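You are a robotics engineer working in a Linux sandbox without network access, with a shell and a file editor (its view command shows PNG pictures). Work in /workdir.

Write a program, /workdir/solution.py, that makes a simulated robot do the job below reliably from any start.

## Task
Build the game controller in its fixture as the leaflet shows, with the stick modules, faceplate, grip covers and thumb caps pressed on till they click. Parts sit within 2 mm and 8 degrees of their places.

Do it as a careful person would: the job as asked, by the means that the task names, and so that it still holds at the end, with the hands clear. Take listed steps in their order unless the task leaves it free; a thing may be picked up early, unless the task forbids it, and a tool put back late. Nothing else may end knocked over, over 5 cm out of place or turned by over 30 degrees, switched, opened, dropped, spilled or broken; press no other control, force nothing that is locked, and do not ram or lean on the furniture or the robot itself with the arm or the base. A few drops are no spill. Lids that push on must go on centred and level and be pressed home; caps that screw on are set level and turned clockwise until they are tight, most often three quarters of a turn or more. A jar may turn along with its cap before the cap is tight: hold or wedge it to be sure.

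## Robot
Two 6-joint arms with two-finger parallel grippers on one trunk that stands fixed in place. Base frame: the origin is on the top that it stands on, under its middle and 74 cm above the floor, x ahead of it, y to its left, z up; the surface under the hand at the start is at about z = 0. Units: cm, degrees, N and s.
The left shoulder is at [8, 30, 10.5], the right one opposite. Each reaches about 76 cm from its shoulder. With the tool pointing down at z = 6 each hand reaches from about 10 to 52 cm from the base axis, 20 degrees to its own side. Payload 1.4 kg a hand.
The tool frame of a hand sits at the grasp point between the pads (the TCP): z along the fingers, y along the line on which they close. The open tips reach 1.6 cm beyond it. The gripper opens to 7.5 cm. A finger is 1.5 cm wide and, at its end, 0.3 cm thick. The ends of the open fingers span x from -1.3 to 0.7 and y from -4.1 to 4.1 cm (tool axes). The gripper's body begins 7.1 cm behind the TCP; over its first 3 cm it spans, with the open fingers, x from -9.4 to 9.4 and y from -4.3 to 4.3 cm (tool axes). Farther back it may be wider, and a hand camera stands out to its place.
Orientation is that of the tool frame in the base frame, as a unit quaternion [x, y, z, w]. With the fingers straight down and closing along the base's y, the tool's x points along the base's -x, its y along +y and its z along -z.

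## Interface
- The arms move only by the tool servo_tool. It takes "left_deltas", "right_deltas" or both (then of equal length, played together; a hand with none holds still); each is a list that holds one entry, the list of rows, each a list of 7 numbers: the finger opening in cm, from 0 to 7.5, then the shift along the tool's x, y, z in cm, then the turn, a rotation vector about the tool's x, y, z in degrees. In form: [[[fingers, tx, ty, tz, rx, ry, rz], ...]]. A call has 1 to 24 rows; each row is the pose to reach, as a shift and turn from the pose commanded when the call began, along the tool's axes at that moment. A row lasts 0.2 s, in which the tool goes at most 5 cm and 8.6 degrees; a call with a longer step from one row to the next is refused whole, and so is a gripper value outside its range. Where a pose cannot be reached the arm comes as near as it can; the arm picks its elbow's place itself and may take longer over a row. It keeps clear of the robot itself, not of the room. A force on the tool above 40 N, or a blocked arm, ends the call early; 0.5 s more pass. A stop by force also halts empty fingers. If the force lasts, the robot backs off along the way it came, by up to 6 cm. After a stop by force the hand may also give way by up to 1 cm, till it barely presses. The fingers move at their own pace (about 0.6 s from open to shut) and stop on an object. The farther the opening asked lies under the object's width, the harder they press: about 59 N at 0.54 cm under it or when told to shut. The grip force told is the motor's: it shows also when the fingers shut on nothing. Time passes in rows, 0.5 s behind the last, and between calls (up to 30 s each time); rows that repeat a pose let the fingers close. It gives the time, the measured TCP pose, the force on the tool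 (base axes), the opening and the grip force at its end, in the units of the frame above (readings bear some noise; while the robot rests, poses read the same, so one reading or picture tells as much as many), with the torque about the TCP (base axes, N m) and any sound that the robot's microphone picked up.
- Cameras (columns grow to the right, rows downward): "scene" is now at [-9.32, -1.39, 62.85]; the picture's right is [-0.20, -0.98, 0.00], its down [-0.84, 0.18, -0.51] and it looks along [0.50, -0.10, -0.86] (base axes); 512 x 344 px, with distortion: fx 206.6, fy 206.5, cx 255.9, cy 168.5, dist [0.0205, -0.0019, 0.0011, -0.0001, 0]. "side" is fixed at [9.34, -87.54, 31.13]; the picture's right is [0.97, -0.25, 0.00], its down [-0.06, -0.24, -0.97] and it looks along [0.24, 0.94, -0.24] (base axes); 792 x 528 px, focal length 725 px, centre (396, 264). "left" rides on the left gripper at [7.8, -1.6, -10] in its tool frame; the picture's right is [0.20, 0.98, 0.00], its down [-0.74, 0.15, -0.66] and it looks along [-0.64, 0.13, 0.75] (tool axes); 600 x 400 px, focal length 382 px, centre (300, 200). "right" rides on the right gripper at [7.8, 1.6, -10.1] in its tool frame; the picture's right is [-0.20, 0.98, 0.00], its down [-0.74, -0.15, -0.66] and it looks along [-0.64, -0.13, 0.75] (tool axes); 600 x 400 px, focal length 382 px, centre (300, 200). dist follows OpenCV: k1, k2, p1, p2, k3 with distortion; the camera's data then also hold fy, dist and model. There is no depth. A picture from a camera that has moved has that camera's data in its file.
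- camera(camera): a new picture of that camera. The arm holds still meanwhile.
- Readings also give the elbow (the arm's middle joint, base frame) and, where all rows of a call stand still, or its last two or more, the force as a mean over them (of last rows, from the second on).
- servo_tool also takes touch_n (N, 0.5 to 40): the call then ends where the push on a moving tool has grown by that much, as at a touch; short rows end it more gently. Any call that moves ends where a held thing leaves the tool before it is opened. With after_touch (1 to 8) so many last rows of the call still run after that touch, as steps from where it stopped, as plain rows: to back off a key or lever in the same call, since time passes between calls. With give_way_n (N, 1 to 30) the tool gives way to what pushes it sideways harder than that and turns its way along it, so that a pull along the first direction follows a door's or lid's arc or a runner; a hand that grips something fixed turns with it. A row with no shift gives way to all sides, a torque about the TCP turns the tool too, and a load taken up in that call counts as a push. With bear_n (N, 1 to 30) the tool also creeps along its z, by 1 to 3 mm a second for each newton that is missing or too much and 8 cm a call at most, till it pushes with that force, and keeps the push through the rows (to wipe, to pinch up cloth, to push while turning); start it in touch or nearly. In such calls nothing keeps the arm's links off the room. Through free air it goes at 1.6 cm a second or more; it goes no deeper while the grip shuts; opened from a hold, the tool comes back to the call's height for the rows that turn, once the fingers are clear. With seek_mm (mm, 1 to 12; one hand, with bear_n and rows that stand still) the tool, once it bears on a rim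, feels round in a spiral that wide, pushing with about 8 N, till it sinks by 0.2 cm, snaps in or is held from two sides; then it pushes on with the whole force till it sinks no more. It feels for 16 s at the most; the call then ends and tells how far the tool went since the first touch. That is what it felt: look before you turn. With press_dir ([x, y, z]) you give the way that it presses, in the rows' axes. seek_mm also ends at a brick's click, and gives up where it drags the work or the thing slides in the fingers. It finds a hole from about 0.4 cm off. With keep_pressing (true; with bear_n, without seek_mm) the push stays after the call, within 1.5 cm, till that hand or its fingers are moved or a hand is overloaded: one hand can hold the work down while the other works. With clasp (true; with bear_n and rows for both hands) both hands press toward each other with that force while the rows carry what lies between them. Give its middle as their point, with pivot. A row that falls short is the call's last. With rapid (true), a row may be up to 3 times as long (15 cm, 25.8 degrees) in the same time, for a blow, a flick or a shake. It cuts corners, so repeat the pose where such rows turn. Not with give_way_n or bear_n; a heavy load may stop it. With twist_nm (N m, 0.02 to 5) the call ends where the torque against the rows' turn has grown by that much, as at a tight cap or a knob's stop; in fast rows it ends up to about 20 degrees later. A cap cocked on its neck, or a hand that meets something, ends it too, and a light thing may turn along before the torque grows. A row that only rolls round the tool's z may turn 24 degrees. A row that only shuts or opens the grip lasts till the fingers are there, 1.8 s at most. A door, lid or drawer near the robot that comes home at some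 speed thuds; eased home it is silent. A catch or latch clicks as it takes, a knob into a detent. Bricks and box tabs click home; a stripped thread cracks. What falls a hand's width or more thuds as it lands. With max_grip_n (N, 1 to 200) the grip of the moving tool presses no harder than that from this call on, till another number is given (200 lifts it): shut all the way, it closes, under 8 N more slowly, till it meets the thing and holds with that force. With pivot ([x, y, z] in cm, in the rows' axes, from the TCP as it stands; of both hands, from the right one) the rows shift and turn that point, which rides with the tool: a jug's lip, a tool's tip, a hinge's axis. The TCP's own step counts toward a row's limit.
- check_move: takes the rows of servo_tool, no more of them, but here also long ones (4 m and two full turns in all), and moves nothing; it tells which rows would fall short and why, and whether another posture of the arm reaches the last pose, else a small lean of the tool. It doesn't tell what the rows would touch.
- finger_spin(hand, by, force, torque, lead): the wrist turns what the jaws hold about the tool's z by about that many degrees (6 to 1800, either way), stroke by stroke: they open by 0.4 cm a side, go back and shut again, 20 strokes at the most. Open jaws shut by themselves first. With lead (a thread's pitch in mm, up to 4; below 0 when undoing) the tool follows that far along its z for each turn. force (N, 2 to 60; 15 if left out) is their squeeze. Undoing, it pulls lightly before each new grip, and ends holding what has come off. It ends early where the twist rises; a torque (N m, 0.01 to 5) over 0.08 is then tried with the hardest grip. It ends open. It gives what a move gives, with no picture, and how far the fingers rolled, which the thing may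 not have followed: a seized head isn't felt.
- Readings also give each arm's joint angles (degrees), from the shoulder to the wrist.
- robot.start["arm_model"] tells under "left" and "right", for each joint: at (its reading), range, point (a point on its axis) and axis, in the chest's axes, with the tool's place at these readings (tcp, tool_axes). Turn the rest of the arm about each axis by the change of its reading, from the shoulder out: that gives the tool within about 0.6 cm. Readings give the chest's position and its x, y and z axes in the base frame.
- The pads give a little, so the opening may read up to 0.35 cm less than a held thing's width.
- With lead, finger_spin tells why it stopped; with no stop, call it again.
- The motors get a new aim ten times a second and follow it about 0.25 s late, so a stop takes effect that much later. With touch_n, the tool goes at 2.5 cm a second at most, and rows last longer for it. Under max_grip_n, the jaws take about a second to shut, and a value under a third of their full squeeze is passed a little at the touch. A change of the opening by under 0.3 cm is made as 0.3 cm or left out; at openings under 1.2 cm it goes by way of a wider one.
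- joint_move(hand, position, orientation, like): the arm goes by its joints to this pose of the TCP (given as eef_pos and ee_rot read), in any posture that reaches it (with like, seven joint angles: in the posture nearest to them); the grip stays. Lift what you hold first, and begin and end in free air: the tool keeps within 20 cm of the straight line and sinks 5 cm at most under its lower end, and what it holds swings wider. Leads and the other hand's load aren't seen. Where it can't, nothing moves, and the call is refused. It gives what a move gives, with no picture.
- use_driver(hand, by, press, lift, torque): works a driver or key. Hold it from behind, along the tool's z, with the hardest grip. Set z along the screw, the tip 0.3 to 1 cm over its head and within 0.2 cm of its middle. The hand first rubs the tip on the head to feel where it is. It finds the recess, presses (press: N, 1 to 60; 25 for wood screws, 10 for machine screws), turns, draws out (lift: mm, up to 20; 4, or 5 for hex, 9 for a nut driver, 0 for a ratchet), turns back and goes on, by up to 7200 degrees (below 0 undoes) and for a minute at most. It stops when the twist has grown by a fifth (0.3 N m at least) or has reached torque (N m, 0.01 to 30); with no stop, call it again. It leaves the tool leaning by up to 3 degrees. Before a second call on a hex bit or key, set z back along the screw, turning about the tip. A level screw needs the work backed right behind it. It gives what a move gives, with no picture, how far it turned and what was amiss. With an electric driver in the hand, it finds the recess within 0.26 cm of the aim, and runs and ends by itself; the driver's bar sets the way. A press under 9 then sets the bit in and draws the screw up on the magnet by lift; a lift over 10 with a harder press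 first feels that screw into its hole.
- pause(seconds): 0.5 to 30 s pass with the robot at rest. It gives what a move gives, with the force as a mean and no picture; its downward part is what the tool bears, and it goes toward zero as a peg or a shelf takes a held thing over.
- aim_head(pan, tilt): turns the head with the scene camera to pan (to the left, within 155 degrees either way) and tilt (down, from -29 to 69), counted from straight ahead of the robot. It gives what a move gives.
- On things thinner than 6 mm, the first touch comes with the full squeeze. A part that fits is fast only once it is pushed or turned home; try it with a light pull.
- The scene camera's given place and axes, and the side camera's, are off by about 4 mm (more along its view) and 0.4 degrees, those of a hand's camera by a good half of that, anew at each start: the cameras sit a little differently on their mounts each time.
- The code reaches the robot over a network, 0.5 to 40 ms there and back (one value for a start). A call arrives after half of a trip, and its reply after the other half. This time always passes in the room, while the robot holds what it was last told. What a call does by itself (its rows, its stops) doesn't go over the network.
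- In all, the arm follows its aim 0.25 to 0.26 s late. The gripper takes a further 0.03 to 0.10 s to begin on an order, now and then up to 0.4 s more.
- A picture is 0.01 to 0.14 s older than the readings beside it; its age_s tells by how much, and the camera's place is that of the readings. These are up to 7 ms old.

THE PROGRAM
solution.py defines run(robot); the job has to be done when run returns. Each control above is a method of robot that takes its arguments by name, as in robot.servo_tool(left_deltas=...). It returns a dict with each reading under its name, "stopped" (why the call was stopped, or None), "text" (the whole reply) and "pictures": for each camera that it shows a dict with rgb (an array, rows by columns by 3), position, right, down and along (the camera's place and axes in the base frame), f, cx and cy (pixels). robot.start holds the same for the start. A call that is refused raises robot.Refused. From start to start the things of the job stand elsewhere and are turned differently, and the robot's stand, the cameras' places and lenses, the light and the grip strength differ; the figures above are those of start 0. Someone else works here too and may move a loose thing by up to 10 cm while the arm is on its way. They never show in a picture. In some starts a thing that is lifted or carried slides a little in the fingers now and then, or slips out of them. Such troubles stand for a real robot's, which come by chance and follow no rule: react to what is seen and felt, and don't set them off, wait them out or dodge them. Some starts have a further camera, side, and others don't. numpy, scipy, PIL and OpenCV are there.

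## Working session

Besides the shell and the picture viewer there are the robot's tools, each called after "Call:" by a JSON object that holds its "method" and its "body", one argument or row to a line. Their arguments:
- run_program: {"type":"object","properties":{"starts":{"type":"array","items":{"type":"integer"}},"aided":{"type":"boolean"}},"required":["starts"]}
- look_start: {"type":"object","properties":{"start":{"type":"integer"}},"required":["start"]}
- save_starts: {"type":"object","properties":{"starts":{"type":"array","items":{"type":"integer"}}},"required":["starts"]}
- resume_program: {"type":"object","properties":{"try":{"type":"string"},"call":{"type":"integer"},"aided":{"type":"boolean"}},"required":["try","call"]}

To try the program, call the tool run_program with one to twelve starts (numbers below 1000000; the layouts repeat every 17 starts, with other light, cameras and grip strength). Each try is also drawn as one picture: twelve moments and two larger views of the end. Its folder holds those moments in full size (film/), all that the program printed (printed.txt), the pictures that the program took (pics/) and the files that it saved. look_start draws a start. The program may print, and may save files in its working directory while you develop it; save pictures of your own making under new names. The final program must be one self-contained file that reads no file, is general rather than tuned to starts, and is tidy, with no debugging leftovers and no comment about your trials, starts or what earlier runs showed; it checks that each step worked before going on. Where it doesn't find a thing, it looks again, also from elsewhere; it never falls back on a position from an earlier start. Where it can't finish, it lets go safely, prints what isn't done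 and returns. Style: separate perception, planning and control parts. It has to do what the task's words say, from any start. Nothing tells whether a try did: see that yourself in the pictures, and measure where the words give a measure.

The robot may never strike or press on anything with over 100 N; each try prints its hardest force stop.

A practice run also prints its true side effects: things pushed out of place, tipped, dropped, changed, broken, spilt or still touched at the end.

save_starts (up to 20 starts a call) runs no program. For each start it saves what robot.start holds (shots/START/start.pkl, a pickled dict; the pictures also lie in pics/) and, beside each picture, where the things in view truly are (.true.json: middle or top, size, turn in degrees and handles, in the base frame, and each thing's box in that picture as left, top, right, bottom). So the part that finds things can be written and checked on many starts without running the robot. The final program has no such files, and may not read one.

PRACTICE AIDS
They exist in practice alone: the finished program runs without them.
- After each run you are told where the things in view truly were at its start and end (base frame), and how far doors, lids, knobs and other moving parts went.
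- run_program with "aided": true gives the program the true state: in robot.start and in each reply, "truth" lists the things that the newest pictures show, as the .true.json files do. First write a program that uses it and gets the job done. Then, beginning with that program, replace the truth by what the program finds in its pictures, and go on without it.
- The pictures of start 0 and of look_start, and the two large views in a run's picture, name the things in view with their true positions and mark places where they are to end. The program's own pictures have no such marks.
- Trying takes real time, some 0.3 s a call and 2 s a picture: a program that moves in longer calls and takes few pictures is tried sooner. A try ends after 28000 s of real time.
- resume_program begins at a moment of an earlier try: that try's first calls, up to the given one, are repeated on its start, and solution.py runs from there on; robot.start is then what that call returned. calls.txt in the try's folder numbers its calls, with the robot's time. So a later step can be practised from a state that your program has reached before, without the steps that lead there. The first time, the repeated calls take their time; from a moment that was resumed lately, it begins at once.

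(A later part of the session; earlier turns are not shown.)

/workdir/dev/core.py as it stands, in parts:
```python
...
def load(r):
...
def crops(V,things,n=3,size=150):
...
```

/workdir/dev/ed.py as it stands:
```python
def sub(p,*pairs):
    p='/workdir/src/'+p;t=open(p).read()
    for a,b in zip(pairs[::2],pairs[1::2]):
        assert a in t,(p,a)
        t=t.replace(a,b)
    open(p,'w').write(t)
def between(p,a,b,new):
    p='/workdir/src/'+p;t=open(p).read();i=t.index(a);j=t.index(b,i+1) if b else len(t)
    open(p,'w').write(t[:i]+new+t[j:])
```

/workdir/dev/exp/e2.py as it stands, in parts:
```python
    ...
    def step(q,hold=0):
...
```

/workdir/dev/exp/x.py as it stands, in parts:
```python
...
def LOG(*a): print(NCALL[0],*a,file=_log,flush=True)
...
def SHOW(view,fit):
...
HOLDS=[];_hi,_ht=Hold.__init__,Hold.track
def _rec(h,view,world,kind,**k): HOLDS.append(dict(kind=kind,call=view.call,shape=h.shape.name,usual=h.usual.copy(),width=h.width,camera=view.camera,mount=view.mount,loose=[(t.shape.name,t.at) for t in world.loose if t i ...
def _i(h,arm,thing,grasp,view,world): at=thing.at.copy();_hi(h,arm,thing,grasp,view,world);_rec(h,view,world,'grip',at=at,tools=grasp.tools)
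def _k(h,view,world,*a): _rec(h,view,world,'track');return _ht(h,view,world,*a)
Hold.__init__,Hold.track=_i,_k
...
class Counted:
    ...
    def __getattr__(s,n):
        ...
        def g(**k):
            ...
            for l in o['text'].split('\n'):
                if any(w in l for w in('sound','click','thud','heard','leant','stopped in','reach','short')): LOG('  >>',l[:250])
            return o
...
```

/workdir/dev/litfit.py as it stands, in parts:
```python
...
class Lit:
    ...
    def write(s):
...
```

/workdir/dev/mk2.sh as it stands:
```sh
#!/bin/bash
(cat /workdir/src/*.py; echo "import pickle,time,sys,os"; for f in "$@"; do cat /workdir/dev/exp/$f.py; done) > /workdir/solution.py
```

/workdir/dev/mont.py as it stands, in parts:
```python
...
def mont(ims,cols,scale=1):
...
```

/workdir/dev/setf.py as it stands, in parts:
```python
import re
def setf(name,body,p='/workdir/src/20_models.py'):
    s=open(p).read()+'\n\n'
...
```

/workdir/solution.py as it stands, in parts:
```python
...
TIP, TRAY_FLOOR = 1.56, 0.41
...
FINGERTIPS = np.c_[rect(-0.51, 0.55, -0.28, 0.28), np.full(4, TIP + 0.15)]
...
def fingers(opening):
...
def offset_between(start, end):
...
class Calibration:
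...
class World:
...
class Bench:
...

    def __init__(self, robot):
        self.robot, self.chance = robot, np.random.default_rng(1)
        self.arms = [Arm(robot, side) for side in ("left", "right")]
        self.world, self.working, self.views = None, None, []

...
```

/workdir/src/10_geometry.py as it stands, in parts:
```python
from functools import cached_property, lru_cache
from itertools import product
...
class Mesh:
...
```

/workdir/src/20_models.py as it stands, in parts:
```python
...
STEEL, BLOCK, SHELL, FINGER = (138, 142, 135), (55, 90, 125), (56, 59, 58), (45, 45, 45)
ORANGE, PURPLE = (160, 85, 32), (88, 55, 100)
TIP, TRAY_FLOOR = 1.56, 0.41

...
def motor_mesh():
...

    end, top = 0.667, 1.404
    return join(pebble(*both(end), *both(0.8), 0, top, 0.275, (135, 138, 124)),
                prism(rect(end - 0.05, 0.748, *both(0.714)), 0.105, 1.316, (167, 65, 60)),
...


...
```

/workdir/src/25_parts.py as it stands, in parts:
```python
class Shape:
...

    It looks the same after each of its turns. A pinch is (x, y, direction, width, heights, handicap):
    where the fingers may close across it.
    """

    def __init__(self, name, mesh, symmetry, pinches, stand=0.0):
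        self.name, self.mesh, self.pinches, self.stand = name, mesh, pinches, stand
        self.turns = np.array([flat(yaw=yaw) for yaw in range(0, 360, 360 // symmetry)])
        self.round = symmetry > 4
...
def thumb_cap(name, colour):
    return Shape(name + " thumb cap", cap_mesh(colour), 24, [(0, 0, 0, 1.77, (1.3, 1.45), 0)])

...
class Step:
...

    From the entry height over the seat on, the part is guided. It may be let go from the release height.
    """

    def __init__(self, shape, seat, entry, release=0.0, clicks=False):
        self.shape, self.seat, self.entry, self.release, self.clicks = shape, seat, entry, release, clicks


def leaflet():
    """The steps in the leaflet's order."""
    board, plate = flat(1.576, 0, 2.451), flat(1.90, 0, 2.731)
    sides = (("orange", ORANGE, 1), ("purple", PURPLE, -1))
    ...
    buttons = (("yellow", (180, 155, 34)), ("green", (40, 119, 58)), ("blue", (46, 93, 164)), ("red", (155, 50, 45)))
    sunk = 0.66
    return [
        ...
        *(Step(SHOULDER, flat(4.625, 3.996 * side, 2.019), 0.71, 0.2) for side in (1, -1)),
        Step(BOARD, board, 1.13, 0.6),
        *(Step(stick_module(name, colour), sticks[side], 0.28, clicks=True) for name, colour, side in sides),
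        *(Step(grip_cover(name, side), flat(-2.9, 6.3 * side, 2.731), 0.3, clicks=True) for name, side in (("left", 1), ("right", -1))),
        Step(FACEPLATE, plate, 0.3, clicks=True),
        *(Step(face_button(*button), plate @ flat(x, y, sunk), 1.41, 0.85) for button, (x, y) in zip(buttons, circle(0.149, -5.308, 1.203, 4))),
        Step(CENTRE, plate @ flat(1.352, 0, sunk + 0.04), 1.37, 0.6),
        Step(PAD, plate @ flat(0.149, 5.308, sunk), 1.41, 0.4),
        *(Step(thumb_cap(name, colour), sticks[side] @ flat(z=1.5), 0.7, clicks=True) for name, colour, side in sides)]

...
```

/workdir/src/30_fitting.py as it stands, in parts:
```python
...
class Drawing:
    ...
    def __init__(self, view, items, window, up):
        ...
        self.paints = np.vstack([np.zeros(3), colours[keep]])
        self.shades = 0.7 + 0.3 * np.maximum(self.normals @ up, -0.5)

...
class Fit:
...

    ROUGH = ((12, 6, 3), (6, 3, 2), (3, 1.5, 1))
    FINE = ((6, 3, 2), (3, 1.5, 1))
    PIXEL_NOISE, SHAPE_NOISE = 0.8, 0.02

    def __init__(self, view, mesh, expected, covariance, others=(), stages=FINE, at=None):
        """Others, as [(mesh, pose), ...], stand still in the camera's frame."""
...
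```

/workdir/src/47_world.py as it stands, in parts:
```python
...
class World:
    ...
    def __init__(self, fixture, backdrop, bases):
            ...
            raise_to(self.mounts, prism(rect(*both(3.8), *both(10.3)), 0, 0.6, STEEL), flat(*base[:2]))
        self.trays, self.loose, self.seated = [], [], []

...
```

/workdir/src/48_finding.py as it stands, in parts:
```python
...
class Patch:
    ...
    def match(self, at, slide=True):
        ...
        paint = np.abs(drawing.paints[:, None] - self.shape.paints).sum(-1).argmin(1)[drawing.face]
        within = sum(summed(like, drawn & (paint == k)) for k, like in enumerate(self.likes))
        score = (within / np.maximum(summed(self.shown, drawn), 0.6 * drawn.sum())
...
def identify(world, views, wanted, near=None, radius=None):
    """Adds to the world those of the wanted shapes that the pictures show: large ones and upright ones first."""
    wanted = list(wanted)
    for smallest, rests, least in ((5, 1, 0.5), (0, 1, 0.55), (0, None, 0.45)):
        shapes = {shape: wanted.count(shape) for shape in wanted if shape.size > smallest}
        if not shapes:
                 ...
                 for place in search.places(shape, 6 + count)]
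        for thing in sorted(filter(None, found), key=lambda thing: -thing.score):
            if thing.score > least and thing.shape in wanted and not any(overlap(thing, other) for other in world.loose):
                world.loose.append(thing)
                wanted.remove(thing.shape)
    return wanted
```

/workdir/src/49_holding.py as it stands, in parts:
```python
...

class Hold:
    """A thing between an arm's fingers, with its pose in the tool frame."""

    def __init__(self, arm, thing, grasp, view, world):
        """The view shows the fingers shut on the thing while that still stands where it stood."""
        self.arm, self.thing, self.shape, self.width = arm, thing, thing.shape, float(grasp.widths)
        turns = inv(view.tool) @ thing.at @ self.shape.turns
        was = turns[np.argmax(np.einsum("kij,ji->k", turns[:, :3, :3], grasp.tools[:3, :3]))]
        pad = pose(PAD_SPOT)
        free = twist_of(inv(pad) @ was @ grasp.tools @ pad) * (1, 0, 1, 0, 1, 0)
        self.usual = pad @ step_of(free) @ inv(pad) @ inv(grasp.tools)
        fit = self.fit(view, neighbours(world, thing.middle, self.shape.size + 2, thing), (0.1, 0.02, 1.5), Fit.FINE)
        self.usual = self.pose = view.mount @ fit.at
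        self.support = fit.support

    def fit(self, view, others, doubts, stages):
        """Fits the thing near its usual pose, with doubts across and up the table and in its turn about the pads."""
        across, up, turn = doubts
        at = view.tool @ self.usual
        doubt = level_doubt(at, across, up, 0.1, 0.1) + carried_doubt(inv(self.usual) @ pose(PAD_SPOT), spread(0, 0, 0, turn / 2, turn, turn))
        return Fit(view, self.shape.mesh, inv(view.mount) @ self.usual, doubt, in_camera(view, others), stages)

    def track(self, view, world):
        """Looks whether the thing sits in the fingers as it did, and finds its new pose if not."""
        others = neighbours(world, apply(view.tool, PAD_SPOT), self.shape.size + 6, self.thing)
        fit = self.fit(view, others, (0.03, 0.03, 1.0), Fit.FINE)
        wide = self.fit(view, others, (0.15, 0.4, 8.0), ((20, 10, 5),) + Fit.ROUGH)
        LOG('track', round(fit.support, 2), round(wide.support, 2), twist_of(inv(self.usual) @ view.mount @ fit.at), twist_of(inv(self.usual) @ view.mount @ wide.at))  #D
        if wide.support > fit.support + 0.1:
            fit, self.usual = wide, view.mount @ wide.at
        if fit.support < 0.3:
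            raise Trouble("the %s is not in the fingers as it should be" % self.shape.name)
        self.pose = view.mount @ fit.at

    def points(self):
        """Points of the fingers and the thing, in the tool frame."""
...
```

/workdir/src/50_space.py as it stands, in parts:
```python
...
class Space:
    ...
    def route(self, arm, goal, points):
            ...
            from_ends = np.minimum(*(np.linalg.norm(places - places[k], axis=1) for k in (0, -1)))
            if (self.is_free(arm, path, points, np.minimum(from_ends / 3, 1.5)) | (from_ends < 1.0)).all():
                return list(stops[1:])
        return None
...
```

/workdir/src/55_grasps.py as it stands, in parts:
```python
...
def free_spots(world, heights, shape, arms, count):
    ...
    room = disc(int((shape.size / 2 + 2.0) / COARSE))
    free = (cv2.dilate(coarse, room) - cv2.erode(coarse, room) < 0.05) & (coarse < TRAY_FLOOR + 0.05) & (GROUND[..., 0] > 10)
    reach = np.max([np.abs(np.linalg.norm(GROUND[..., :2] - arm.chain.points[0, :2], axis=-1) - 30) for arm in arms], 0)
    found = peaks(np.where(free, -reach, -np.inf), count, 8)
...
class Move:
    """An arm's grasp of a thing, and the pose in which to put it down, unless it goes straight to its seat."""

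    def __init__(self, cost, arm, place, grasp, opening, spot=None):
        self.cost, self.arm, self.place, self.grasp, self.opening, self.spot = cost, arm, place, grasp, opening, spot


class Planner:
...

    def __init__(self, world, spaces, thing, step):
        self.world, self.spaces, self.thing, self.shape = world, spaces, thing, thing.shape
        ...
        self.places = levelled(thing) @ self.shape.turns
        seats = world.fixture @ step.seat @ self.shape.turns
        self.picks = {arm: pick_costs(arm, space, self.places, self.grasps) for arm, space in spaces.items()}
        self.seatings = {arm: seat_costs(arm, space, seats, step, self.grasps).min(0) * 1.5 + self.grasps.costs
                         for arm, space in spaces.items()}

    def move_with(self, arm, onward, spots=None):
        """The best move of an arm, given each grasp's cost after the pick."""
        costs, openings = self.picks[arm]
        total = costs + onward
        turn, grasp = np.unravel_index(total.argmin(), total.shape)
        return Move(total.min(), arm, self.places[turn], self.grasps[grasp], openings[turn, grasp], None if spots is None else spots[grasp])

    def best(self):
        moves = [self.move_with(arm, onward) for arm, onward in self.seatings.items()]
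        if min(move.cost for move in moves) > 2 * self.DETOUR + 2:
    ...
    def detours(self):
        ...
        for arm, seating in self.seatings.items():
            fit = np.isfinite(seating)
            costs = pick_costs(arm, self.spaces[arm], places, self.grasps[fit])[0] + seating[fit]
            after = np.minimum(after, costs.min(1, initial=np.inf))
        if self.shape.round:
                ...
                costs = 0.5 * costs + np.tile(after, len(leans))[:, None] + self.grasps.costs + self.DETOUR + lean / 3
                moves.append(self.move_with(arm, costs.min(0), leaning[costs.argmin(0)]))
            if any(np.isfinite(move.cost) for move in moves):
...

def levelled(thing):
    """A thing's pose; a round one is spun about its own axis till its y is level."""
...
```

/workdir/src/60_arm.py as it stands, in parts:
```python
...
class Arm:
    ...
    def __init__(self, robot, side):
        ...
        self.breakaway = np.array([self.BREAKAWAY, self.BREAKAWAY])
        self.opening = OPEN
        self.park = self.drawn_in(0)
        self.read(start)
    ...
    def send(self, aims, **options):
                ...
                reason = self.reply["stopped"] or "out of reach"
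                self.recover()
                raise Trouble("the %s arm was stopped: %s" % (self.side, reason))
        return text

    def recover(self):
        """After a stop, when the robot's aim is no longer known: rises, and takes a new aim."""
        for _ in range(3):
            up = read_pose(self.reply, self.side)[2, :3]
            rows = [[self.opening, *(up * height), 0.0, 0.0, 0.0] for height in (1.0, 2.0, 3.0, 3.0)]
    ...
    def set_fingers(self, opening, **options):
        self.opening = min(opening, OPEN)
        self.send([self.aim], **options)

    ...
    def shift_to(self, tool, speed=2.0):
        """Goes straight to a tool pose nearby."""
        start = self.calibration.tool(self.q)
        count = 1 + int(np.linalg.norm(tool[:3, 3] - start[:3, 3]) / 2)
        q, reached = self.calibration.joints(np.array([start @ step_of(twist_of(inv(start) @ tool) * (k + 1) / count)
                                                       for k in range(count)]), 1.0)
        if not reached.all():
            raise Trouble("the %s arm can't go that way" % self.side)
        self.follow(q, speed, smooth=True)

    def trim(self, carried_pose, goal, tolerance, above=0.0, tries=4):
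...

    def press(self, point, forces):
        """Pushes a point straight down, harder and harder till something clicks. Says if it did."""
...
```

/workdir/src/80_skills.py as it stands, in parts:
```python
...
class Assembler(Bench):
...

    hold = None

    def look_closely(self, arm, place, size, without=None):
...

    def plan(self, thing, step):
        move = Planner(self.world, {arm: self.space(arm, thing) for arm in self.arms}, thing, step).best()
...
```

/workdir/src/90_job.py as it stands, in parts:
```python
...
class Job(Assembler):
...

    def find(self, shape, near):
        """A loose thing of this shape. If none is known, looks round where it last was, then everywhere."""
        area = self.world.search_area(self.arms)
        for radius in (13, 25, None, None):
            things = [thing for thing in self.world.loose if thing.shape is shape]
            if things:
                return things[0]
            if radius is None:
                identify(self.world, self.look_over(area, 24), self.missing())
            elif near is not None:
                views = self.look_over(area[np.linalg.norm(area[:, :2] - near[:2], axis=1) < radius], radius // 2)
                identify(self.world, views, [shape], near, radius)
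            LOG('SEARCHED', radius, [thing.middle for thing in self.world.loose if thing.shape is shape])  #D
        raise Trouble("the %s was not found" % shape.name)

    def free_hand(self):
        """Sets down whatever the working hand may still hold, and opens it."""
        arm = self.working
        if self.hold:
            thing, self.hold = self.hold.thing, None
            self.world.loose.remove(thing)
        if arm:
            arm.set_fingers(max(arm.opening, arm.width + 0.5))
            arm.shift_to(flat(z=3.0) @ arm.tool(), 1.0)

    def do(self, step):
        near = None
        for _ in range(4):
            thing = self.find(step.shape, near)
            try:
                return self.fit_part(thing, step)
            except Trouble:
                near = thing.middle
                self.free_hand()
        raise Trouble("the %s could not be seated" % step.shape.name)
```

```bash
cd /workdir; cat > /tmp/p3.py <<'EOF'
import sys; sys.path.insert(0,'/workdir/dev')
from ed import *
# ---- parts
sub('25_parts.py',
"""    where the fingers may close across it.
""","""    where the fingers may close across it. A soft part is squeezed to a share of its width.
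""",
"""pinches, stand=0.0):
        self.name, self.mesh, self.pinches, self.stand = name, mesh, pinches, stand
""","""pinches, stand=0.0, squeeze=1.0):
        self.name, self.mesh, self.pinches, self.stand, self.squeeze = name, mesh, pinches, stand, squeeze
""",
"[(0, 0, 0, 1.77, (1.3, 1.45), 0)])","[(0, 0, 0, 1.77, (1.3, 1.45), 0)], squeeze=0.89)",
"""It may be let go from the release height.
""","""It may be let go from the release height.
    A part that clicks has points on which to push it home.
""",
"""release=0.0, clicks=False):
        self.shape, self.seat, self.entry, self.release, self.clicks = shape, seat, entry, release, clicks
""","""release=0.0, pushes=()):
        self.shape, self.seat, self.entry, self.release, self.pushes = shape, seat, entry, release, pushes
""",
"flat(1.576, 0, 2.451), flat(1.90, 0, 2.731)","flat(1.56, 0, 2.56), flat(1.90, 0, 2.76)",
"sunk = 0.66","sunk = 0.78",
"Step(BOARD, board, 1.13, 0.6)","Step(BOARD, board, 1.03, 0.45)",
"sticks[side], 0.28, clicks=True)","sticks[side], 0.3, pushes=[(0, 0, 2.1)])",
"""flat(-2.9, 6.3 * side, 2.731), 0.3, clicks=True) for name, side in (("left", 1), ("right", -1))),""",
"""flat(-2.9, 6.3 * side, 2.75), 0.45, pushes=[(0, 0, 1.88)])
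          for name, side in (("left", 1), ("right", -1))),""",
"Step(FACEPLATE, plate, 0.3, clicks=True)","Step(FACEPLATE, plate, 0.45, pushes=[(0, y, 2.07) for y in (0, 3.5, -3.2)])",
"sunk), 1.41, 0.85)","sunk), 1.29, 0.7)","sunk + 0.04), 1.37, 0.6)","sunk + 0.04), 1.25, 0.5)","sunk), 1.41, 0.4)","sunk), 1.29, 0.3)",
"flat(z=1.5), 0.7, clicks=True)","flat(z=1.5), 0.7, pushes=[(0, 0, 1.7)])")
# ---- hold
between('49_holding.py','class Hold:','    def points(self):','''class Hold:
    """A thing between an arm's fingers, with its pose in the tool frame."""

    def __init__(self, arm, thing, grasp, view, world):
        """The view shows the fingers shut on the thing while that still stands where it stood."""
        self.arm, self.thing, self.shape, self.width = arm, thing, thing.shape, float(grasp.widths)
        self.mesh = self.shape.mesh.moved(np.diag([self.shape.squeeze, 1, 1, 1]))
        turns = inv(view.tool) @ thing.at @ self.shape.turns
        was = turns[np.argmax(np.einsum("kij,ji->k", turns[:, :3, :3], grasp.tools[:3, :3]))]
        pad = pose(PAD_SPOT)
        free = twist_of(inv(pad) @ was @ grasp.tools @ pad) * (1, 0, 1, 0, 1, 0)
        self.pose = pad @ step_of(free) @ inv(pad) @ inv(grasp.tools)
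        doubt = level_doubt(view.tool @ self.pose, 0.1, 0.02, 0.1, 0.1) + self.pad_doubt(spread(0, 0, 0, 0.7, 1.5, 1.0))
        fit = self.fit(view, neighbours(world, thing.middle, self.shape.size + 2, thing), doubt, Fit.FINE)
        self.pose, self.support = view.mount @ fit.at, fit.support

    def pad_doubt(self, covariance):
        return carried_doubt(inv(self.pose) @ pose(PAD_SPOT), covariance)

    def fit(self, view, others, doubt, stages):
        return Fit(view, self.mesh, inv(view.mount) @ self.pose, doubt, in_camera(view, others), stages)

    def track(self, view, others):
        """Looks whether the thing sits in the fingers as it did, and finds its new pose if it has slid."""
        least = spread(0.01, 0.01, 0.01, 0.2, 0.2, 0.2)
        sinking = np.r_[0.4 * view.tool[2, :3] * (1, 0, 1), 0, 0, 0]
        still = self.fit(view, others, self.pad_doubt(least), Fit.FINE[1:])
        slid = self.fit(view, others, self.pad_doubt(least + spread(0.1, 0, 0.1, 0, 6, 0) + np.outer(sinking, sinking)), Fit.WIDE)
        LOG('track', round(still.support, 2), round(slid.support, 2), twist_of(inv(self.pose) @ view.mount @ slid.at))  #D
        if slid.support > still.support + 0.13:
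            self.pose = view.mount @ slid.at
            LOG('SLID')  #D

''')
sub('30_fitting.py',"""    ROUGH = ((12, 6, 3), (6, 3, 2), (3, 1.5, 1))
    FINE = ((6, 3, 2), (3, 1.5, 1))
""","""    FINE = ((6, 3, 2), (3, 1.5, 1))
    ROUGH = ((12, 6, 3), *FINE)
    WIDE = ((20, 10, 5), *ROUGH)
""")
# ---- space
sub('50_space.py',"""            if (self.is_free(arm, path, points, np.minimum(from_ends / 3, 1.5)) | (from_ends < 1.0)).all():
""","""            free = self.is_free(arm, path, points, np.minimum(from_ends / 3, 1.5))
            leaving = np.logical_and.accumulate(~free & (places[:, 2] - places[0, 2] >= 0.7 * from_ends))
            if (free | leaving | (from_ends < 1.0)).all():
""")
# ---- grasps
sub('55_grasps.py',
'''    """An arm's grasp of a thing, and the pose in which to put it down, unless it goes straight to its seat."""

    def __init__(self, cost, arm, place, grasp, opening, spot=None):
        self.cost, self.arm, self.place, self.grasp, self.opening, self.spot = cost, arm, place, grasp, opening, spot
''','''    """An arm's grasp of a thing in its place, and the thing's next pose: in its seat, or else on a detour."""

    def __init__(self, cost, arm, place, grasp, opening, goal, detour):
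        self.cost, self.arm, self.place, self.grasp, self.opening = cost, arm, place, grasp, opening
        self.goal, self.detour = goal, detour
''',
"def __init__(self, world, spaces, thing, step):","def __init__(self, world, spaces, thing, step, handicaps):",
"""        seats = world.fixture @ step.seat @ self.shape.turns
""","""        self.seats, self.handicaps = world.fixture @ step.seat @ self.shape.turns, handicaps
""",
"seat_costs(arm, space, seats, step, self.grasps).min(0) * 1.5 + self.grasps.costs","seat_costs(arm, space, self.seats, step, self.grasps) * 1.5 + self.grasps.costs",
'''    def move_with(self, arm, onward, spots=None):
        """The best move of an arm, given each grasp's cost after the pick."""
        costs, openings = self.picks[arm]
        total = costs + onward
''','''    def move_with(self, arm, onward, goals, detour):
        """The best move of an arm, given the costs after the pick by goal and grasp."""
        costs, openings = self.picks[arm]
        total = costs + onward.min(0) + self.handicaps(arm, self.grasps)
''',
"""        return Move(total.min(), arm, self.places[turn], self.grasps[grasp], openings[turn, grasp], None if spots is None else spots[grasp])
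""","""        goal = goals[onward[:, grasp].argmin()]
        return Move(total.min(), arm, self.places[turn], self.grasps[grasp], openings[turn, grasp], goal, detour)
""",
"self.move_with(arm, onward) for","self.move_with(arm, onward, self.seats, False) for",
"""            fit = np.isfinite(seating)
            costs = pick_costs(arm, self.spaces[arm], places, self.grasps[fit])[0] + seating[fit]
""","""            fit = np.isfinite(seating).any(0)
            costs = pick_costs(arm, self.spaces[arm], places, self.grasps[fit])[0] + seating[:, fit].min(0)
""",
"self.move_with(arm, costs.min(0), leaning[costs.argmin(0)])","self.move_with(arm, costs, leaning, True)",
"""    free = (cv2.dilate(coarse, room) - cv2.erode(coarse, room) < 0.05) & (coarse < TRAY_FLOOR + 0.05) & (GROUND[..., 0] > 10)
""","""    free = (cv2.dilate(coarse, room) - cv2.erode(coarse, room) < 0.05) & (coarse < TRAY_FLOOR + 0.05) & (GROUND[..., 0] > 15)
""",
'''def levelled(thing):''','''def plan_push(spaces, point):
    """The arm and tool pose with which shut fingers best push a point down, and where they touch in the tool frame."""
    turns = attitudes(range(0, 360, 15), range(-30, 41, 10))
    touches = np.array([(np.clip(-3 * turn[2, 0], -0.5, 0.5), 0, TIP) for turn in turns])
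    tools = np.array([pose(point - turn @ touch, turn) for turn, touch in zip(turns, touches)])
    costs = {arm: handling_costs(arm, space, flat(z=0.4) @ tools, 0.0, 2.5, 0.1) + 8 * tools[:, 2, 0] ** 2 for arm, space in spaces.items()}
    arm = min(costs, key=lambda arm: costs[arm].min())
    best = costs[arm].argmin()
    return (arm, tools[best], touches[best]) if np.isfinite(costs[arm][best]) else None


def levelled(thing):''')
# ---- arm
sub('60_arm.py',
"""        q, reached = self.calibration.joints(np.array([start @ step_of(twist_of(inv(start) @ tool) * (k + 1) / count)
                                                       for k in range(count)]), 1.0)
        if not reached.all():
            raise Trouble("the %s arm can't go that way" % self.side)
        self.follow(q, speed, smooth=True)
""","""        tools = np.array([start @ step_of(twist_of(inv(start) @ tool) * (k + 1) / count) for k in range(count)])
        self.follow(np.clip(self.calibration.joints(tools)[0], self.chain.low + 2, self.chain.high - 2), speed, smooth=True)

    def rise(self, height, speed=1.0):
        self.shift_to(flat(z=height) @ self.calibration.tool(self.q), speed)
""",
"Goes straight to a tool pose nearby.","Goes straight to a tool pose nearby, or as near as the joints allow.",
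"""                self.recover()
""","""                self.recover("left the tool" not in reason)
""",
"""    def recover(self):
        \"\"\"After a stop, when the robot's aim is no longer known: rises, and takes a new aim.\"\"\"
        for _ in range(3):
""","""    def recover(self, blocked):
        \"\"\"After a stop, when the robot's aim is no longer known: rises if need be, and takes a new aim.\"\"\"
        if not blocked and self.rest():
            return
        for _ in range(3):
""",
"""    def press(self, point, forces):""","""    def press(self, point, forces=(12, 20, 26, 32)):""")
between('80_skills.py','    def plan(self, thing, step):',None,'''    def handicaps(self, arm, grasps):
        """Extra costs for grasps like those with which this step has failed."""
        costs = np.zeros(len(grasps.costs))
        for move in self.failed:
            if move.arm is arm:
                costs += 1.0 + 3.0 * (np.einsum("kij,ij->k", grasps.tools[:, :3, :3], move.grasp.tools[:3, :3]) > 2.9)
        return costs

    def plan(self, thing, step):
        move = Planner(self.world, {arm: self.space(arm, thing) for arm in self.arms}, thing, step, self.handicaps).best()
        if move is None:
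            raise Trouble("no way was found to take the %s" % thing.shape.name)
        return move

    def pick(self, thing, move):
        """Comes down over a thing by sight, grips it and lifts it."""
        arm, grasp, shape = move.arm, inv(thing.at) @ move.place @ move.grasp.tools, thing.shape
        tool = thing.at @ grasp
        rise = max(apply(thing.at, shape.hull)[:, 2].max(), PART_HEIGHT) + 0.8 - lowest(tool, FINGERTIPS)
        arm.opening = min(move.opening + 1.0, OPEN)
        self.go(arm, arm.calibration.joints(flat(z=rise) @ tool)[0], hand_points(arm.opening)[::3])
        for across, least in ((0.4, 0.45), (0.1, 0.3)):
            thing.at, support = follow_up(arm.look(), self.world, thing, across)
            LOG('follow', round(support, 2), offset_between(arm.tool(), thing.at @ grasp))  #D
            if support < least:
                raise Trouble("the %s has moved" % shape.name)
            if across > 0.1:
                arm.set_fingers(move.opening)
                arm.trim(pose(PAD_SPOT), flat(z=rise) @ thing.at @ grasp @ pose(PAD_SPOT), (0.15, 0.15, 0.6, 3, 3, 3))
                arm.shift_to(flat(z=0.08) @ thing.at @ grasp, 1.0)
        arm.trim(pose(PAD_SPOT), thing.at @ grasp @ pose(PAD_SPOT), (0.07, 0.07, 0.07, 1.5, 1.5, 1.5), tries=6)
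        arm.set_fingers(shape.squeeze * move.grasp.widths if shape.squeeze < 1 else 0.0, max_grip_n=GRIP_N)
        LOG('grip', arm.width, float(move.grasp.widths), arm.reply[arm.side + '_grasp_force'])  #D
        if not -0.5 < arm.width - move.grasp.widths < 0.3:
            raise Trouble("the fingers missed the %s" % shape.name)
        self.hold = Hold(arm, thing, move.grasp, arm.look(), self.world)
        LOG('hold', round(self.hold.support, 2), twist_of(self.hold.pose @ move.grasp.tools))  #D
        arm.rise(PART_HEIGHT + 0.8, 2.0)

    def carry(self, at):
        """Brings the held thing to a pose."""
        hold, arm = self.hold, self.hold.arm
        q, reached = arm.calibration.joints(at @ inv(hold.pose), 2.0)
        if not reached:
            raise Trouble("the %s can't be brought there as it is held" % hold.shape.name)
        self.go(arm, q, hold.points(), hold.thing, 3.0)

    def observe(self):
        """Looks at the fixture and at what is held. Returns the fixture's pose as the arm reckons it."""
        view, hold = self.working.look(), self.hold
        fixture = sight_fixture(view, self.world, [(hold.mesh, view.tool @ hold.pose)] if hold else [])
        if hold:
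            hold.track(view, [(self.world.assembly(), fixture)])
        return fixture

    def let_go(self):
        hold, arm = self.hold, self.hold.arm
        hold.thing.at, self.hold = arm.tool() @ hold.pose, None
        arm.set_fingers(hold.width + 0.5)
        arm.rise(3.0)

    def lower(self, points, height):
        """Dips till the lowest of these points of the tool frame is at a height or something is met. Says if it was."""
        arm = self.working
        for _ in range(8):
            left = lowest(arm.tool(), points) - height
            if left < 0.12:
                return False
            depth = np.clip(left, 0.35, 0.5)
            sank = arm.dip(apply(arm.tool(), points.mean(0)), depth)
            LOG('dip', round(left, 2), round(sank, 2))  #D
            if sank < 0.5 * depth:
                return True
        return False

    def put_down(self, spot):
        hold, arm = self.hold, self.hold.arm
        self.carry(flat(z=PART_HEIGHT + 0.8) @ spot)
        hold.track(arm.look(), neighbours(self.world, spot[:3, 3], hold.shape.size + 6, hold.thing))
        arm.shift_to(flat(z=0.4) @ spot @ inv(hold.pose), 1.0)
        self.lower(apply(hold.pose, hold.shape.hull), lowest(spot, hold.shape.hull) - 0.6)
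        self.let_go()

    def line_up(self, seat, step):
        """Trims the held part by sight till it hangs a dip above its seat's entry. Returns the seat's pose."""
        hold, arm = self.hold, self.hold.arm
        radius = step.shape.size / 2 * DEG
        tolerance = (0.03, 0.03, 0.1, *[min(1.2, 0.06 / radius)] * 2, 30 if step.shape.round else min(1.2, 0.03 / radius))
        for attempt in range(8):
            goal = self.observe() @ seat
            entry = flat(z=step.entry) @ goal
            error = twist_of(inv(entry) @ arm.tool() @ hold.pose)
            if error[2] > 1.0 or np.abs(error[3:5]).max() > 3:
                arm.shift_to(flat(z=0.4) @ entry @ inv(hold.pose), 1.0)
            elif arm.trim(hold.pose, entry, tolerance, 0.25):
                break
        return goal

    def insert(self, step, seat):
        """Lets the held part into a seat, given in the fixture's frame, and lets go. Says if it clicked."""
        hold, arm = self.hold, self.hold.arm
        self.carry(self.world.fixture @ flat(z=step.entry + 2.0) @ seat)
        for _ in range(3):
            goal = self.line_up(seat, step)
            self.lower(hold.pose[None, :3, 3], goal[2, 3] + (-0.2 if step.pushes else step.release))
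            off = twist_of(inv(self.observe() @ seat) @ arm.tool() @ hold.pose)
            LOG('LOWERED', off, step.entry)  #D
            if not step.pushes:
                done = off[2] < step.entry - 0.12
            elif step.shape.squeeze < 1:
                done = np.hypot(*off[:2]) < 0.15
            else:
                done = off[2] < step.entry + 0.1 and np.hypot(*off[:2]) < 0.2 and arm.press(goal[:3, 3])
            if done:
                self.let_go()
                return bool(step.pushes) and step.shape.squeeze == 1
            arm.rise(1.5)
        raise Trouble("the %s does not go in" % hold.shape.name)

    def push_home(self, thing, step):
        """Pushes a part that lies in its seat with shut fingers. Says if it clicked."""
        for point in step.pushes:
            point = apply(inv(self.world.fixture) @ thing.at, point)
            push = plan_push({arm: self.space(arm) for arm in self.arms}, apply(self.world.fixture, point))
            if push is None:
                continue
            arm, tool, touch = push
            arm.opening = 3.0
            self.go(arm, arm.calibration.joints(flat(z=2.0) @ tool)[0], hand_points(arm.opening)[::3])
            goal = pose(apply(self.observe(), point), tool[:3, :3])
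            arm.set_fingers(0.0, max_grip_n=GRIP_N)
            arm.shift_to(flat(z=0.5) @ goal @ pose(-touch), 1.0)
            arm.trim(pose(touch), goal, (0.06, 0.06, 0.15, 5, 5, 5), 0.35, 8)
            self.lower(touch[None], goal[2, 3] - 0.8)
            LOG('PUSH', apply(arm.tool(), touch) - goal[:3, 3])  #D
            clicked = arm.press(goal[:3, 3])
            LOG('PUSHED', clicked, apply(arm.tool(), touch) - goal[:3, 3])  #D
            arm.rise(3.0)
            if clicked:
                return True
        return False

    def check(self, thing, step):
        """Looks how a thing lies in a step's seat. Returns its offset from there, and its edges' support."""
        arm = self.working
        arm.set_fingers(OPEN)
        view = arm.look()
        fixture = sight_fixture(view, self.world, [(thing.shape.mesh, thing.at)])
        seat = inv(view.camera) @ fixture @ step.seat
        others = [(self.world.assembly(), inv(view.camera) @ fixture)]
        fit = Fit(view, thing.shape.mesh, seat, spread(0.04, 0.04, 0.3, 2, 2, 3), others, Fit.ROUGH)
        SHOW(view, fit)  #D
        LOG('CHECK', round(fit.support, 2), twist_of(inv(seat) @ fit.at))  #D
        thing.at = self.world.fixture @ step.seat @ inv(seat) @ fit.at
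        return twist_of(inv(seat) @ fit.at), fit.support

    def fit_part(self, thing, step):
        """Takes a thing to its seat, by way of the table where one grasp can't do it."""
        for _ in range(5):
            self.inspect(self.plan(thing, step).arm, thing)
            move = self.plan(thing, step)
            LOG('MOVE', move.arm.side, round(move.cost, 1), thing.middle, 'pitch', round(np.arcsin(-move.grasp.tools[2, 0]) / DEG), move.goal[:2, 3] if move.detour else '')  #D
            self.failed.append(move)
            self.pick(thing, move)
            if not move.detour:
                break
            self.put_down(move.goal)
            self.failed.pop()
        else:
            raise Trouble("the %s could not be turned for its seat" % thing.shape.name)
        clicked = self.insert(step, inv(self.world.fixture) @ move.goal)
        self.check(thing, step)
        if step.pushes and not clicked:
            clicked = self.push_home(thing, step)
            self.check(thing, step)
        self.world.loose.remove(thing)
        self.world.seated.append(thing)
''')
sub('80_skills.py',"    hold = None\n","""    def __init__(self, robot):
        super().__init__(robot)
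        self.hold, self.failed = None, []
""")
between('90_job.py','    def find(self, shape, near):',None,'''    def find(self, shape, near):
        """A loose thing of this shape. If none is known, looks round where it last was, then everywhere."""
        area = self.world.search_area(self.arms)
        for radius in (0, 13, 25, None, None):
            if radius is None:
                identify(self.world, self.look_over(area, 24), self.missing())
            elif radius and near is not None:
                views = self.look_over(area[np.linalg.norm(area[:, :2] - near[:2], axis=1) < radius], radius // 2)
                identify(self.world, views, [shape], near, radius)
            things = [thing for thing in self.world.loose if thing.shape is shape]
            if radius != 0: LOG('SEARCHED', radius, [thing.middle for thing in things])  #D
            if things:
                return things[0]
        raise Trouble("the %s was not found" % shape.name)

    def set_aside(self):
        """Puts what the hand holds on a free spot, upright if it is held about so."""
        hold, arm = self.hold, self.hold.arm
        arm.rise(1.5)
        at = arm.tool() @ hold.pose
        lying = hold.shape.rests[0] if tilt_of(at) < 30 else pose(rotation=at[:3, :3])
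        lying = flat(z=-lowest(lying, hold.shape.hull)) @ lying
        spots = free_spots(self.world, self.world.heights(hold.thing), hold.shape, [arm], 8)
        places = np.array([flat(*spot, yaw) @ lying for spot in spots for yaw in range(0, 360, 30)]).reshape(-1, 4, 4)
        costs = handling_costs(arm, self.space(arm, hold.thing), flat(z=0.3) @ places @ inv(hold.pose), hold.width + 0.5, 3.0, 0.0)
        if np.isinf(costs).all():
            raise Trouble("there is no room to put the %s down" % hold.shape.name)
        self.put_down(places[np.argmin(costs + 0.1 * np.linalg.norm(places[:, :3, 3] - at[:3, 3], axis=1))])

    def free_hand(self):
        """After a trouble: sets down whatever the working hand still holds. A thing that fell is forgotten."""
        arm = self.working
        for _ in range(2):
            if self.hold and not arm.lost:
                with suppress(Trouble):
                    self.set_aside()
        if self.hold:
            self.hold.thing.at = arm.tool() @ self.hold.pose
            self.world.loose.remove(self.hold.thing)
            self.hold = None
        if arm:
            with suppress(Trouble):
                arm.set_fingers(max(arm.opening, arm.width + 0.5))
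                arm.rise(3.0)

    def do(self, step):
        near, self.failed = None, []
        for _ in range(4):
            thing = self.find(step.shape, near)
            try:
                return self.fit_part(thing, step)
            except Trouble:
                self.free_hand()
                near = thing.middle
        raise Trouble("the %s could not be seated" % step.shape.name)
''')
sub('10_geometry.py','from functools','from contextlib import suppress\nfrom functools')
sub('60_arm.py',"""                self.recover("left the tool" not in reason)
""","""                self.lost = "left the tool" in reason
                self.recover(not self.lost)
""","        self.opening = OPEN\n        self.park","        self.opening, self.lost = OPEN, False\n        self.park",
"        self.opening = min(opening, OPEN)\n","        self.opening, self.lost = min(opening, OPEN), False\n")
t=open('/workdir/dev/exp/x.py').read()
t=t.replace("if any(w in l for w in('sound','click','thud','heard','leant','stopped in','reach','short')): LOG","if n!='camera' and l and not l.startswith(('left_','right_','chest','head pan','time_s')) and 'joints allow' not in l: LOG").replace("usual=h.usual.copy()","usual=h.pose.copy()").replace("_rec(h,view,world,'track');","_rec(h,view,WORLD[0],'track',fixture=world[0][1] if world else None);").replace("def _i(h,arm,thing,grasp,view,world): ","WORLD=[None]\ndef _i(h,arm,thing,grasp,view,world): WORLD[0]=world;")
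open('/workdir/dev/exp/x.py','w').write(t)
EOF
python3 /tmp/p3.py; dev/mk2.sh x e13; python3 -m pyflakes solution.py 2>/dev/null | head; cd dev; python3 sv.py 019_start20 019_start23
```

```text
019_start20 2 14s 0.85 0.69 [right gri 0.92 (36,-13)] 0.92 0.89 [purple th 0.85 (39,11)] [green fac 0.81 (49,-1)] 0.79 0.76 0.75 0.75 0.74 0.73 0.64 0.63 0.61 0.60 0.55 MISSING ['rumble motor']
019_start23 2 18s 0.87 0.64 0.93 [right gri 0.91 (10,-7)] 0.91 [purple th 0.87 (17,-17)] 0.87 0.82 0.78 0.77 0.76 0.76 [yellow fa 0.75 (36,-20)] 0.73 0.68 0.56 0.52 MISSING ['rumble motor', 'orange stick module']
```

```bash
cd /workdir/dev; cat > sv2.py <<'EOF'
from core import *
o=[]
for r,name,xy in (('019_start20','rumble motor',(21.5,12.8)),('019_start23','rumble motor',(19.5,23.3)),('019_start23','orange stick module',(21.9,28.2)),('019_start23','rumble motor',(13.8,12.4))):
    b=load(r);b.world.trays=find_trays(b.V);sh=next(s.shape for s in STEPS if s.shape.name==name)
    S=Search(b.world,b.V);P=S.places(sh,30);d=[np.hypot(*(p[:2]-xy)) for p in P];print(name,len(P),'rank',np.argmin(d),round(min(d),2))
    th=S.recognise(sh,P[np.argmin(d)] if min(d)<1.5 else np.r_[xy,.8],sh.rests[:1])
    if th:
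        print(th.score,th.middle,yaw_of(th.at));o+=crops(b.V,[th],3,200)
        for v in best_views(b.V,apply(th.at,sh.hull),3):
            seen=inv(v.camera)@th.at;f=Fit(v,sh.mesh,seen,carried_doubt(inv(seen),CAMERA_DOUBT));print('  ',round(f.support,2),round(Patch(v,S.fresh[v],sh,th.middle).match(v.camera@f.at,False)[0],2),round(seen[2,3]))
cv2.imwrite('v/s.png',mont(o,6))
EOF
python3 sv2.py
```

```text
rumble motor 30 rank 12 0.05
0.44478084713260707 [21.595 12.805  0.722] 100.08741600740964
   0.35 0.11 29
   0.8 0.32 33
   0.65 0.47 24
rumble motor 30 rank 3 0.2
0.47458757584404543 [19.499 23.688  0.716] 172.59662668023353
   0.44 0.13 27
   0.49 0.51 32
   0.49 0.44 34
orange stick module 30 rank 1 0.11
rumble motor 30 rank 8 0.11
0.5191285947152502 [13.82  12.728  0.723] 117.65240672317606
   0.66 0.4 29
   0.6 0.36 30
```

View /workdir/dev/v/s.png

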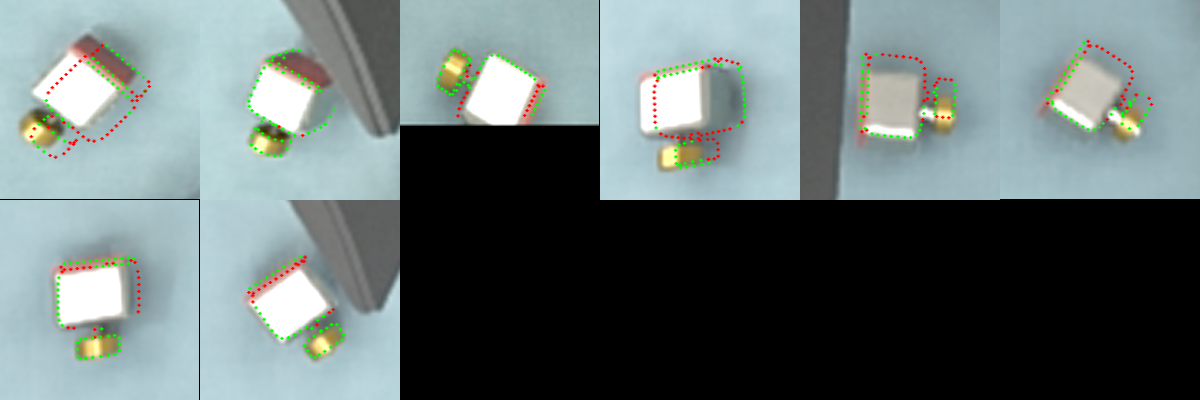

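```bash
cd /workdir/dev; cat > sv3.py <<'EOF'
from core import *
o=[]
for r,name,xy in (('019_start20','rumble motor',(21.5,12.8)),('019_start23','orange stick module',(21.9,28.2))):
    b=load(r);b.world.trays=find_trays(b.V);sh=next(s.shape for s in STEPS if s.shape.name==name)
    S=Search(b.world,b.V);place=np.r_[xy,.8];print(sh.paints)
    for v in best_views(b.V,place + 0.4 * (sh.hull - sh.middle) @ np.diag([1, 1, 0]),2):
        p=Patch(v,S.fresh[v],sh,place);c=v.project(apply(inv(v.camera),place));R=p.window[2]/2/p.scale
        o.append(cv2.resize(cv2.getRectSubPix(v.rgb[...,::-1].copy(),(int(2*R),)*2,tuple(c)),(150,150)))
        o+=[cv2.resize(np.dstack([l*255]*3).astype(np.uint8),(150,150)) for l in (list(p.likes)+[0*p.shown]*4)[:5]]
        print(v.table_tone,v.tones[int(c[1]),int(c[0])],v.rgb[int(c[1]),int(c[0])])
cv2.imwrite('v/s.png',mont(o,6))
EOF
python3 sv3.py
```

```text
[[135. 138. 124.]
 [138. 142. 135.]
 [150. 120.  35.]
 [167.  65.  60.]]
[ 4.864 -0.233  0.017] [ 0.577  0.213 -0.061] [217 222 212]
[ 4.831 -0.162 -0.016] [ 0.129  0.242 -0.132] [135 124 106]
[[ 95.    90.    80.  ]
 [123.9  103.6   83.85]
 [125.   120.   112.  ]
 [138.   142.   135.  ]
 [160.    85.    32.  ]]
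[ 4.807 -0.217  0.044] [-0.453  0.306 -0.126] [89 81 74]
[ 4.807 -0.217  0.044] [-0.276  0.3   -0.144] [85 79 71]
```

View /workdir/dev/v/s.png

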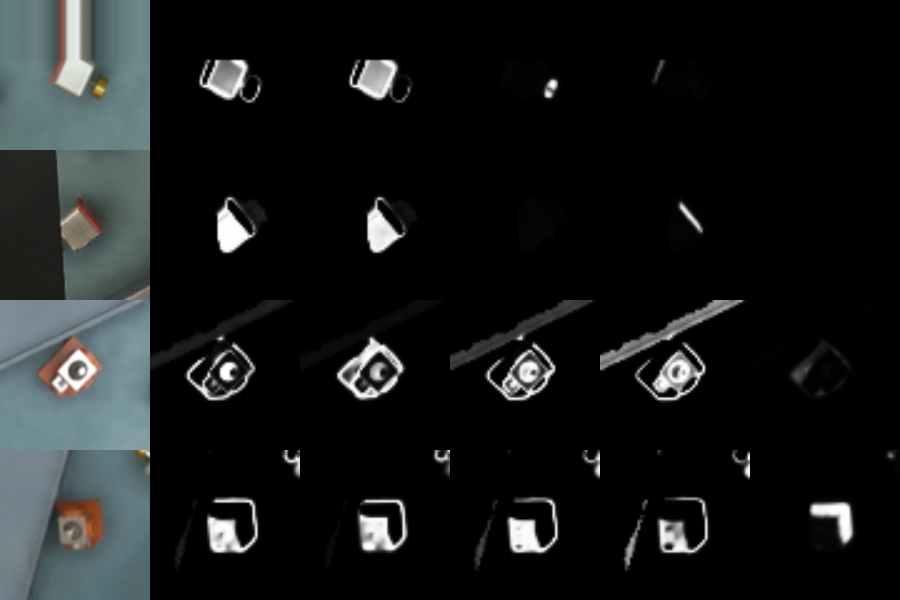

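```bash
cd /workdir; cat > /tmp/p4.py <<'EOF'
import sys; sys.path.insert(0,'/workdir/dev')
from ed import *
between('48_finding.py','def likeness(','def in_camera','''def likeness(tones, paints):
    """How well tones agree, from 0 to 1, with a paint or with one paint for each of them, matt or in a sheen."""
    best = 0.0
    for sheen, credit in ((0, 1.0), (35, 0.8)):
        wanted = tones_of(np.add(paints, sheen)) - TABLE_TONE
        colourful = np.hypot(wanted[..., 1] - 0.2, wanted[..., 2])
        miss = tones - wanted
        light = (miss[..., 0] + 0.1 + 0.15 * colourful) / (0.55 + 0.45 * colourful)
        tint = (miss[..., 1] ** 2 + miss[..., 2] ** 2) / (0.12 + 0.38 * colourful) ** 2
        best = np.maximum(best, credit / (1 + (light ** 2 + tint) ** 3))
    return best


''')
EOF
python3 /tmp/p4.py; cd dev; cat > sv.py <<'EOF'
from core import *
for r in sys.argv[1:]:
    b=load(r);t=time.time();b.world.trays=find_trays(b.V);miss=identify(b.world,b.V,[s.shape for s in STEPS])
    n=int(r.split('start')[1])%17;tr=json.load(open(f'/workdir/shots/{n}/pics/000_scene.true.json'))['things'];o=[]
    for th in b.world.loose:
        d=[np.hypot(*(np.array(x['centre'][:2])-th.middle[:2])) for x in tr];x=tr[np.argmin(d)];sh=th.shape
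        ok=min(d)<1.6 and x['name'].split()[-1]==sh.name.split()[-1] and (sh.name.split()[0] in x['name'])
        dy=wrap(yaw_of(th.at)-90-x['yaw'],360/len(sh.turns))
        good=ok and (abs(dy)<8 or sh.round) and abs(tilt_of(th.at)-x['tilt'])<8
        listed=any(y['name'].split()[-1]==sh.name.split()[-1] and sh.name.split()[0] in y['name'] for y in tr)
        nm=''.join(w[:2] for w in sh.name.split()[:2])
        if good or not listed and tilt_of(th.at)<5: o+=[f'{nm}{th.score:.2f}']*int(th.score<.7)
        else: o.append(f'[{sh.name[:9]} {th.score:.2f} ({th.middle[0]:.0f},{th.middle[1]:.0f})'+(f' dyaw{dy:.0f} tilt{tilt_of(th.at):.0f}' if ok else '')+']')
    print(r,len(b.world.trays),f'{time.time()-t:.0f}s',' '.join(o),'MISSING',[s.name for s in miss],[(h.shape.name[:8],round(h.score,2),h.middle[:2].round()) for h in getattr(b.world,'hints',[]) if h.shape in miss])
EOF
(python3 sv.py 019_start20 019_start23 & python3 sv.py 016_start25 016_start32 017_start19; wait)
```

```text
019_start20 2 14s cibo0.56 cebu0.67 orst0.66 shbu0.64 rumo0.64 dipa0.55 rumo0.50 MISSING [] []
019_start23 2 15s cibo0.66 cebu0.70 orst0.65 rumo0.58 shbu0.56 MISSING ['rumble motor'] []
016_start25 2 15s cibo0.67 orst0.69 rumo0.63 rumo0.58 cebu0.53 MISSING [] []
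016_start32 2 11s rumo0.68 rumo0.61 MISSING [] []
017_start19 2 9s dipa0.69 rumo0.66 orst0.64 rumo0.62 MISSING [] []
```

```bash
cd /workdir; cat > /tmp/p5.py <<'EOF'
import sys; sys.path.insert(0,'/workdir/dev')
from ed import *
sub('20_models.py',"0, top, 0.275, (135, 138, 124))","0, top, 0.275, POLISHED)",
"ORANGE, PURPLE = (160, 85, 32), (88, 55, 100)\n","ORANGE, PURPLE, POLISHED, MIRRORED_TABLE = (160, 85, 32), (88, 55, 100), (140, 142, 128), (95, 115, 110)\n")
sub('30_fitting.py',"""        self.shades =""","""        self.mirrors = (self.paints == POLISHED).all(1) & (self.normals @ up < 0.5)
        self.paints[self.mirrors] = MIRRORED_TABLE
        self.shades =""")
sub('48_finding.py',"""        within = sum(""","""        drawn &= ~drawing.mirrors[drawing.face]
        within = sum(""",
"""        for thing in sorted(filter(None, found), key=lambda thing: -thing.score):
            if thing.score > least and thing.shape in wanted and not any(overlap(thing, other) for other in world.loose):
                world.loose.append(thing)
                wanted.remove(thing.shape)
""","""        for thing in sorted(filter(None, found), key=lambda thing: -thing.score):
            if thing.score > least and thing.shape in wanted and not any(overlap(thing, other) for other in world.loose):
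                world.loose.append(thing)
                wanted.remove(thing.shape)
            elif thing.score > 0.3 and rests is None:
                world.hints.append(thing)
""",'''large ones and upright ones first."""''','''large ones and upright ones first.

    Poor matches are kept as hints.
    """''')
sub('47_world.py',"self.trays, self.loose, self.seated = [], [], []","self.trays, self.loose, self.seated, self.hints = [], [], [], []")
sub('90_job.py',"""            if things:
                return things[0]
""","""            if things:
                return things[0]
            hints = [hint for hint in self.world.hints if hint.shape is shape and not any(overlap(hint, other) for other in self.world.loose)]
            if hints:
                hint = max(hints, key=lambda hint: hint.score)
                self.world.hints = [other for other in self.world.hints if other.shape is not shape or not overlap(hint, other)]
                self.world.loose.append(hint)
                return hint
""")
EOF
python3 /tmp/p5.py; cd dev; (python3 sv.py 019_start20 019_start23 & python3 sv.py 016_start25 016_start32 017_start19; wait); ./mk2.sh x e13
```

```text
019_start20 2 13s cibo0.56 cebu0.67 orst0.66 rumo0.66 shbu0.64 dipa0.55 rumo0.52 MISSING [] []
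019_start23 2 11s cibo0.66 cebu0.70 rumo0.66 orst0.65 rumo0.58 shbu0.56 MISSING [] []
016_start25 2 15s cibo0.67 orst0.69 rumo0.67 rumo0.65 cebu0.53 MISSING [] []
016_start32 2 10s  MISSING [] []
017_start19 2 9s dipa0.69 rumo0.69 rumo0.65 orst0.64 MISSING [] []
```

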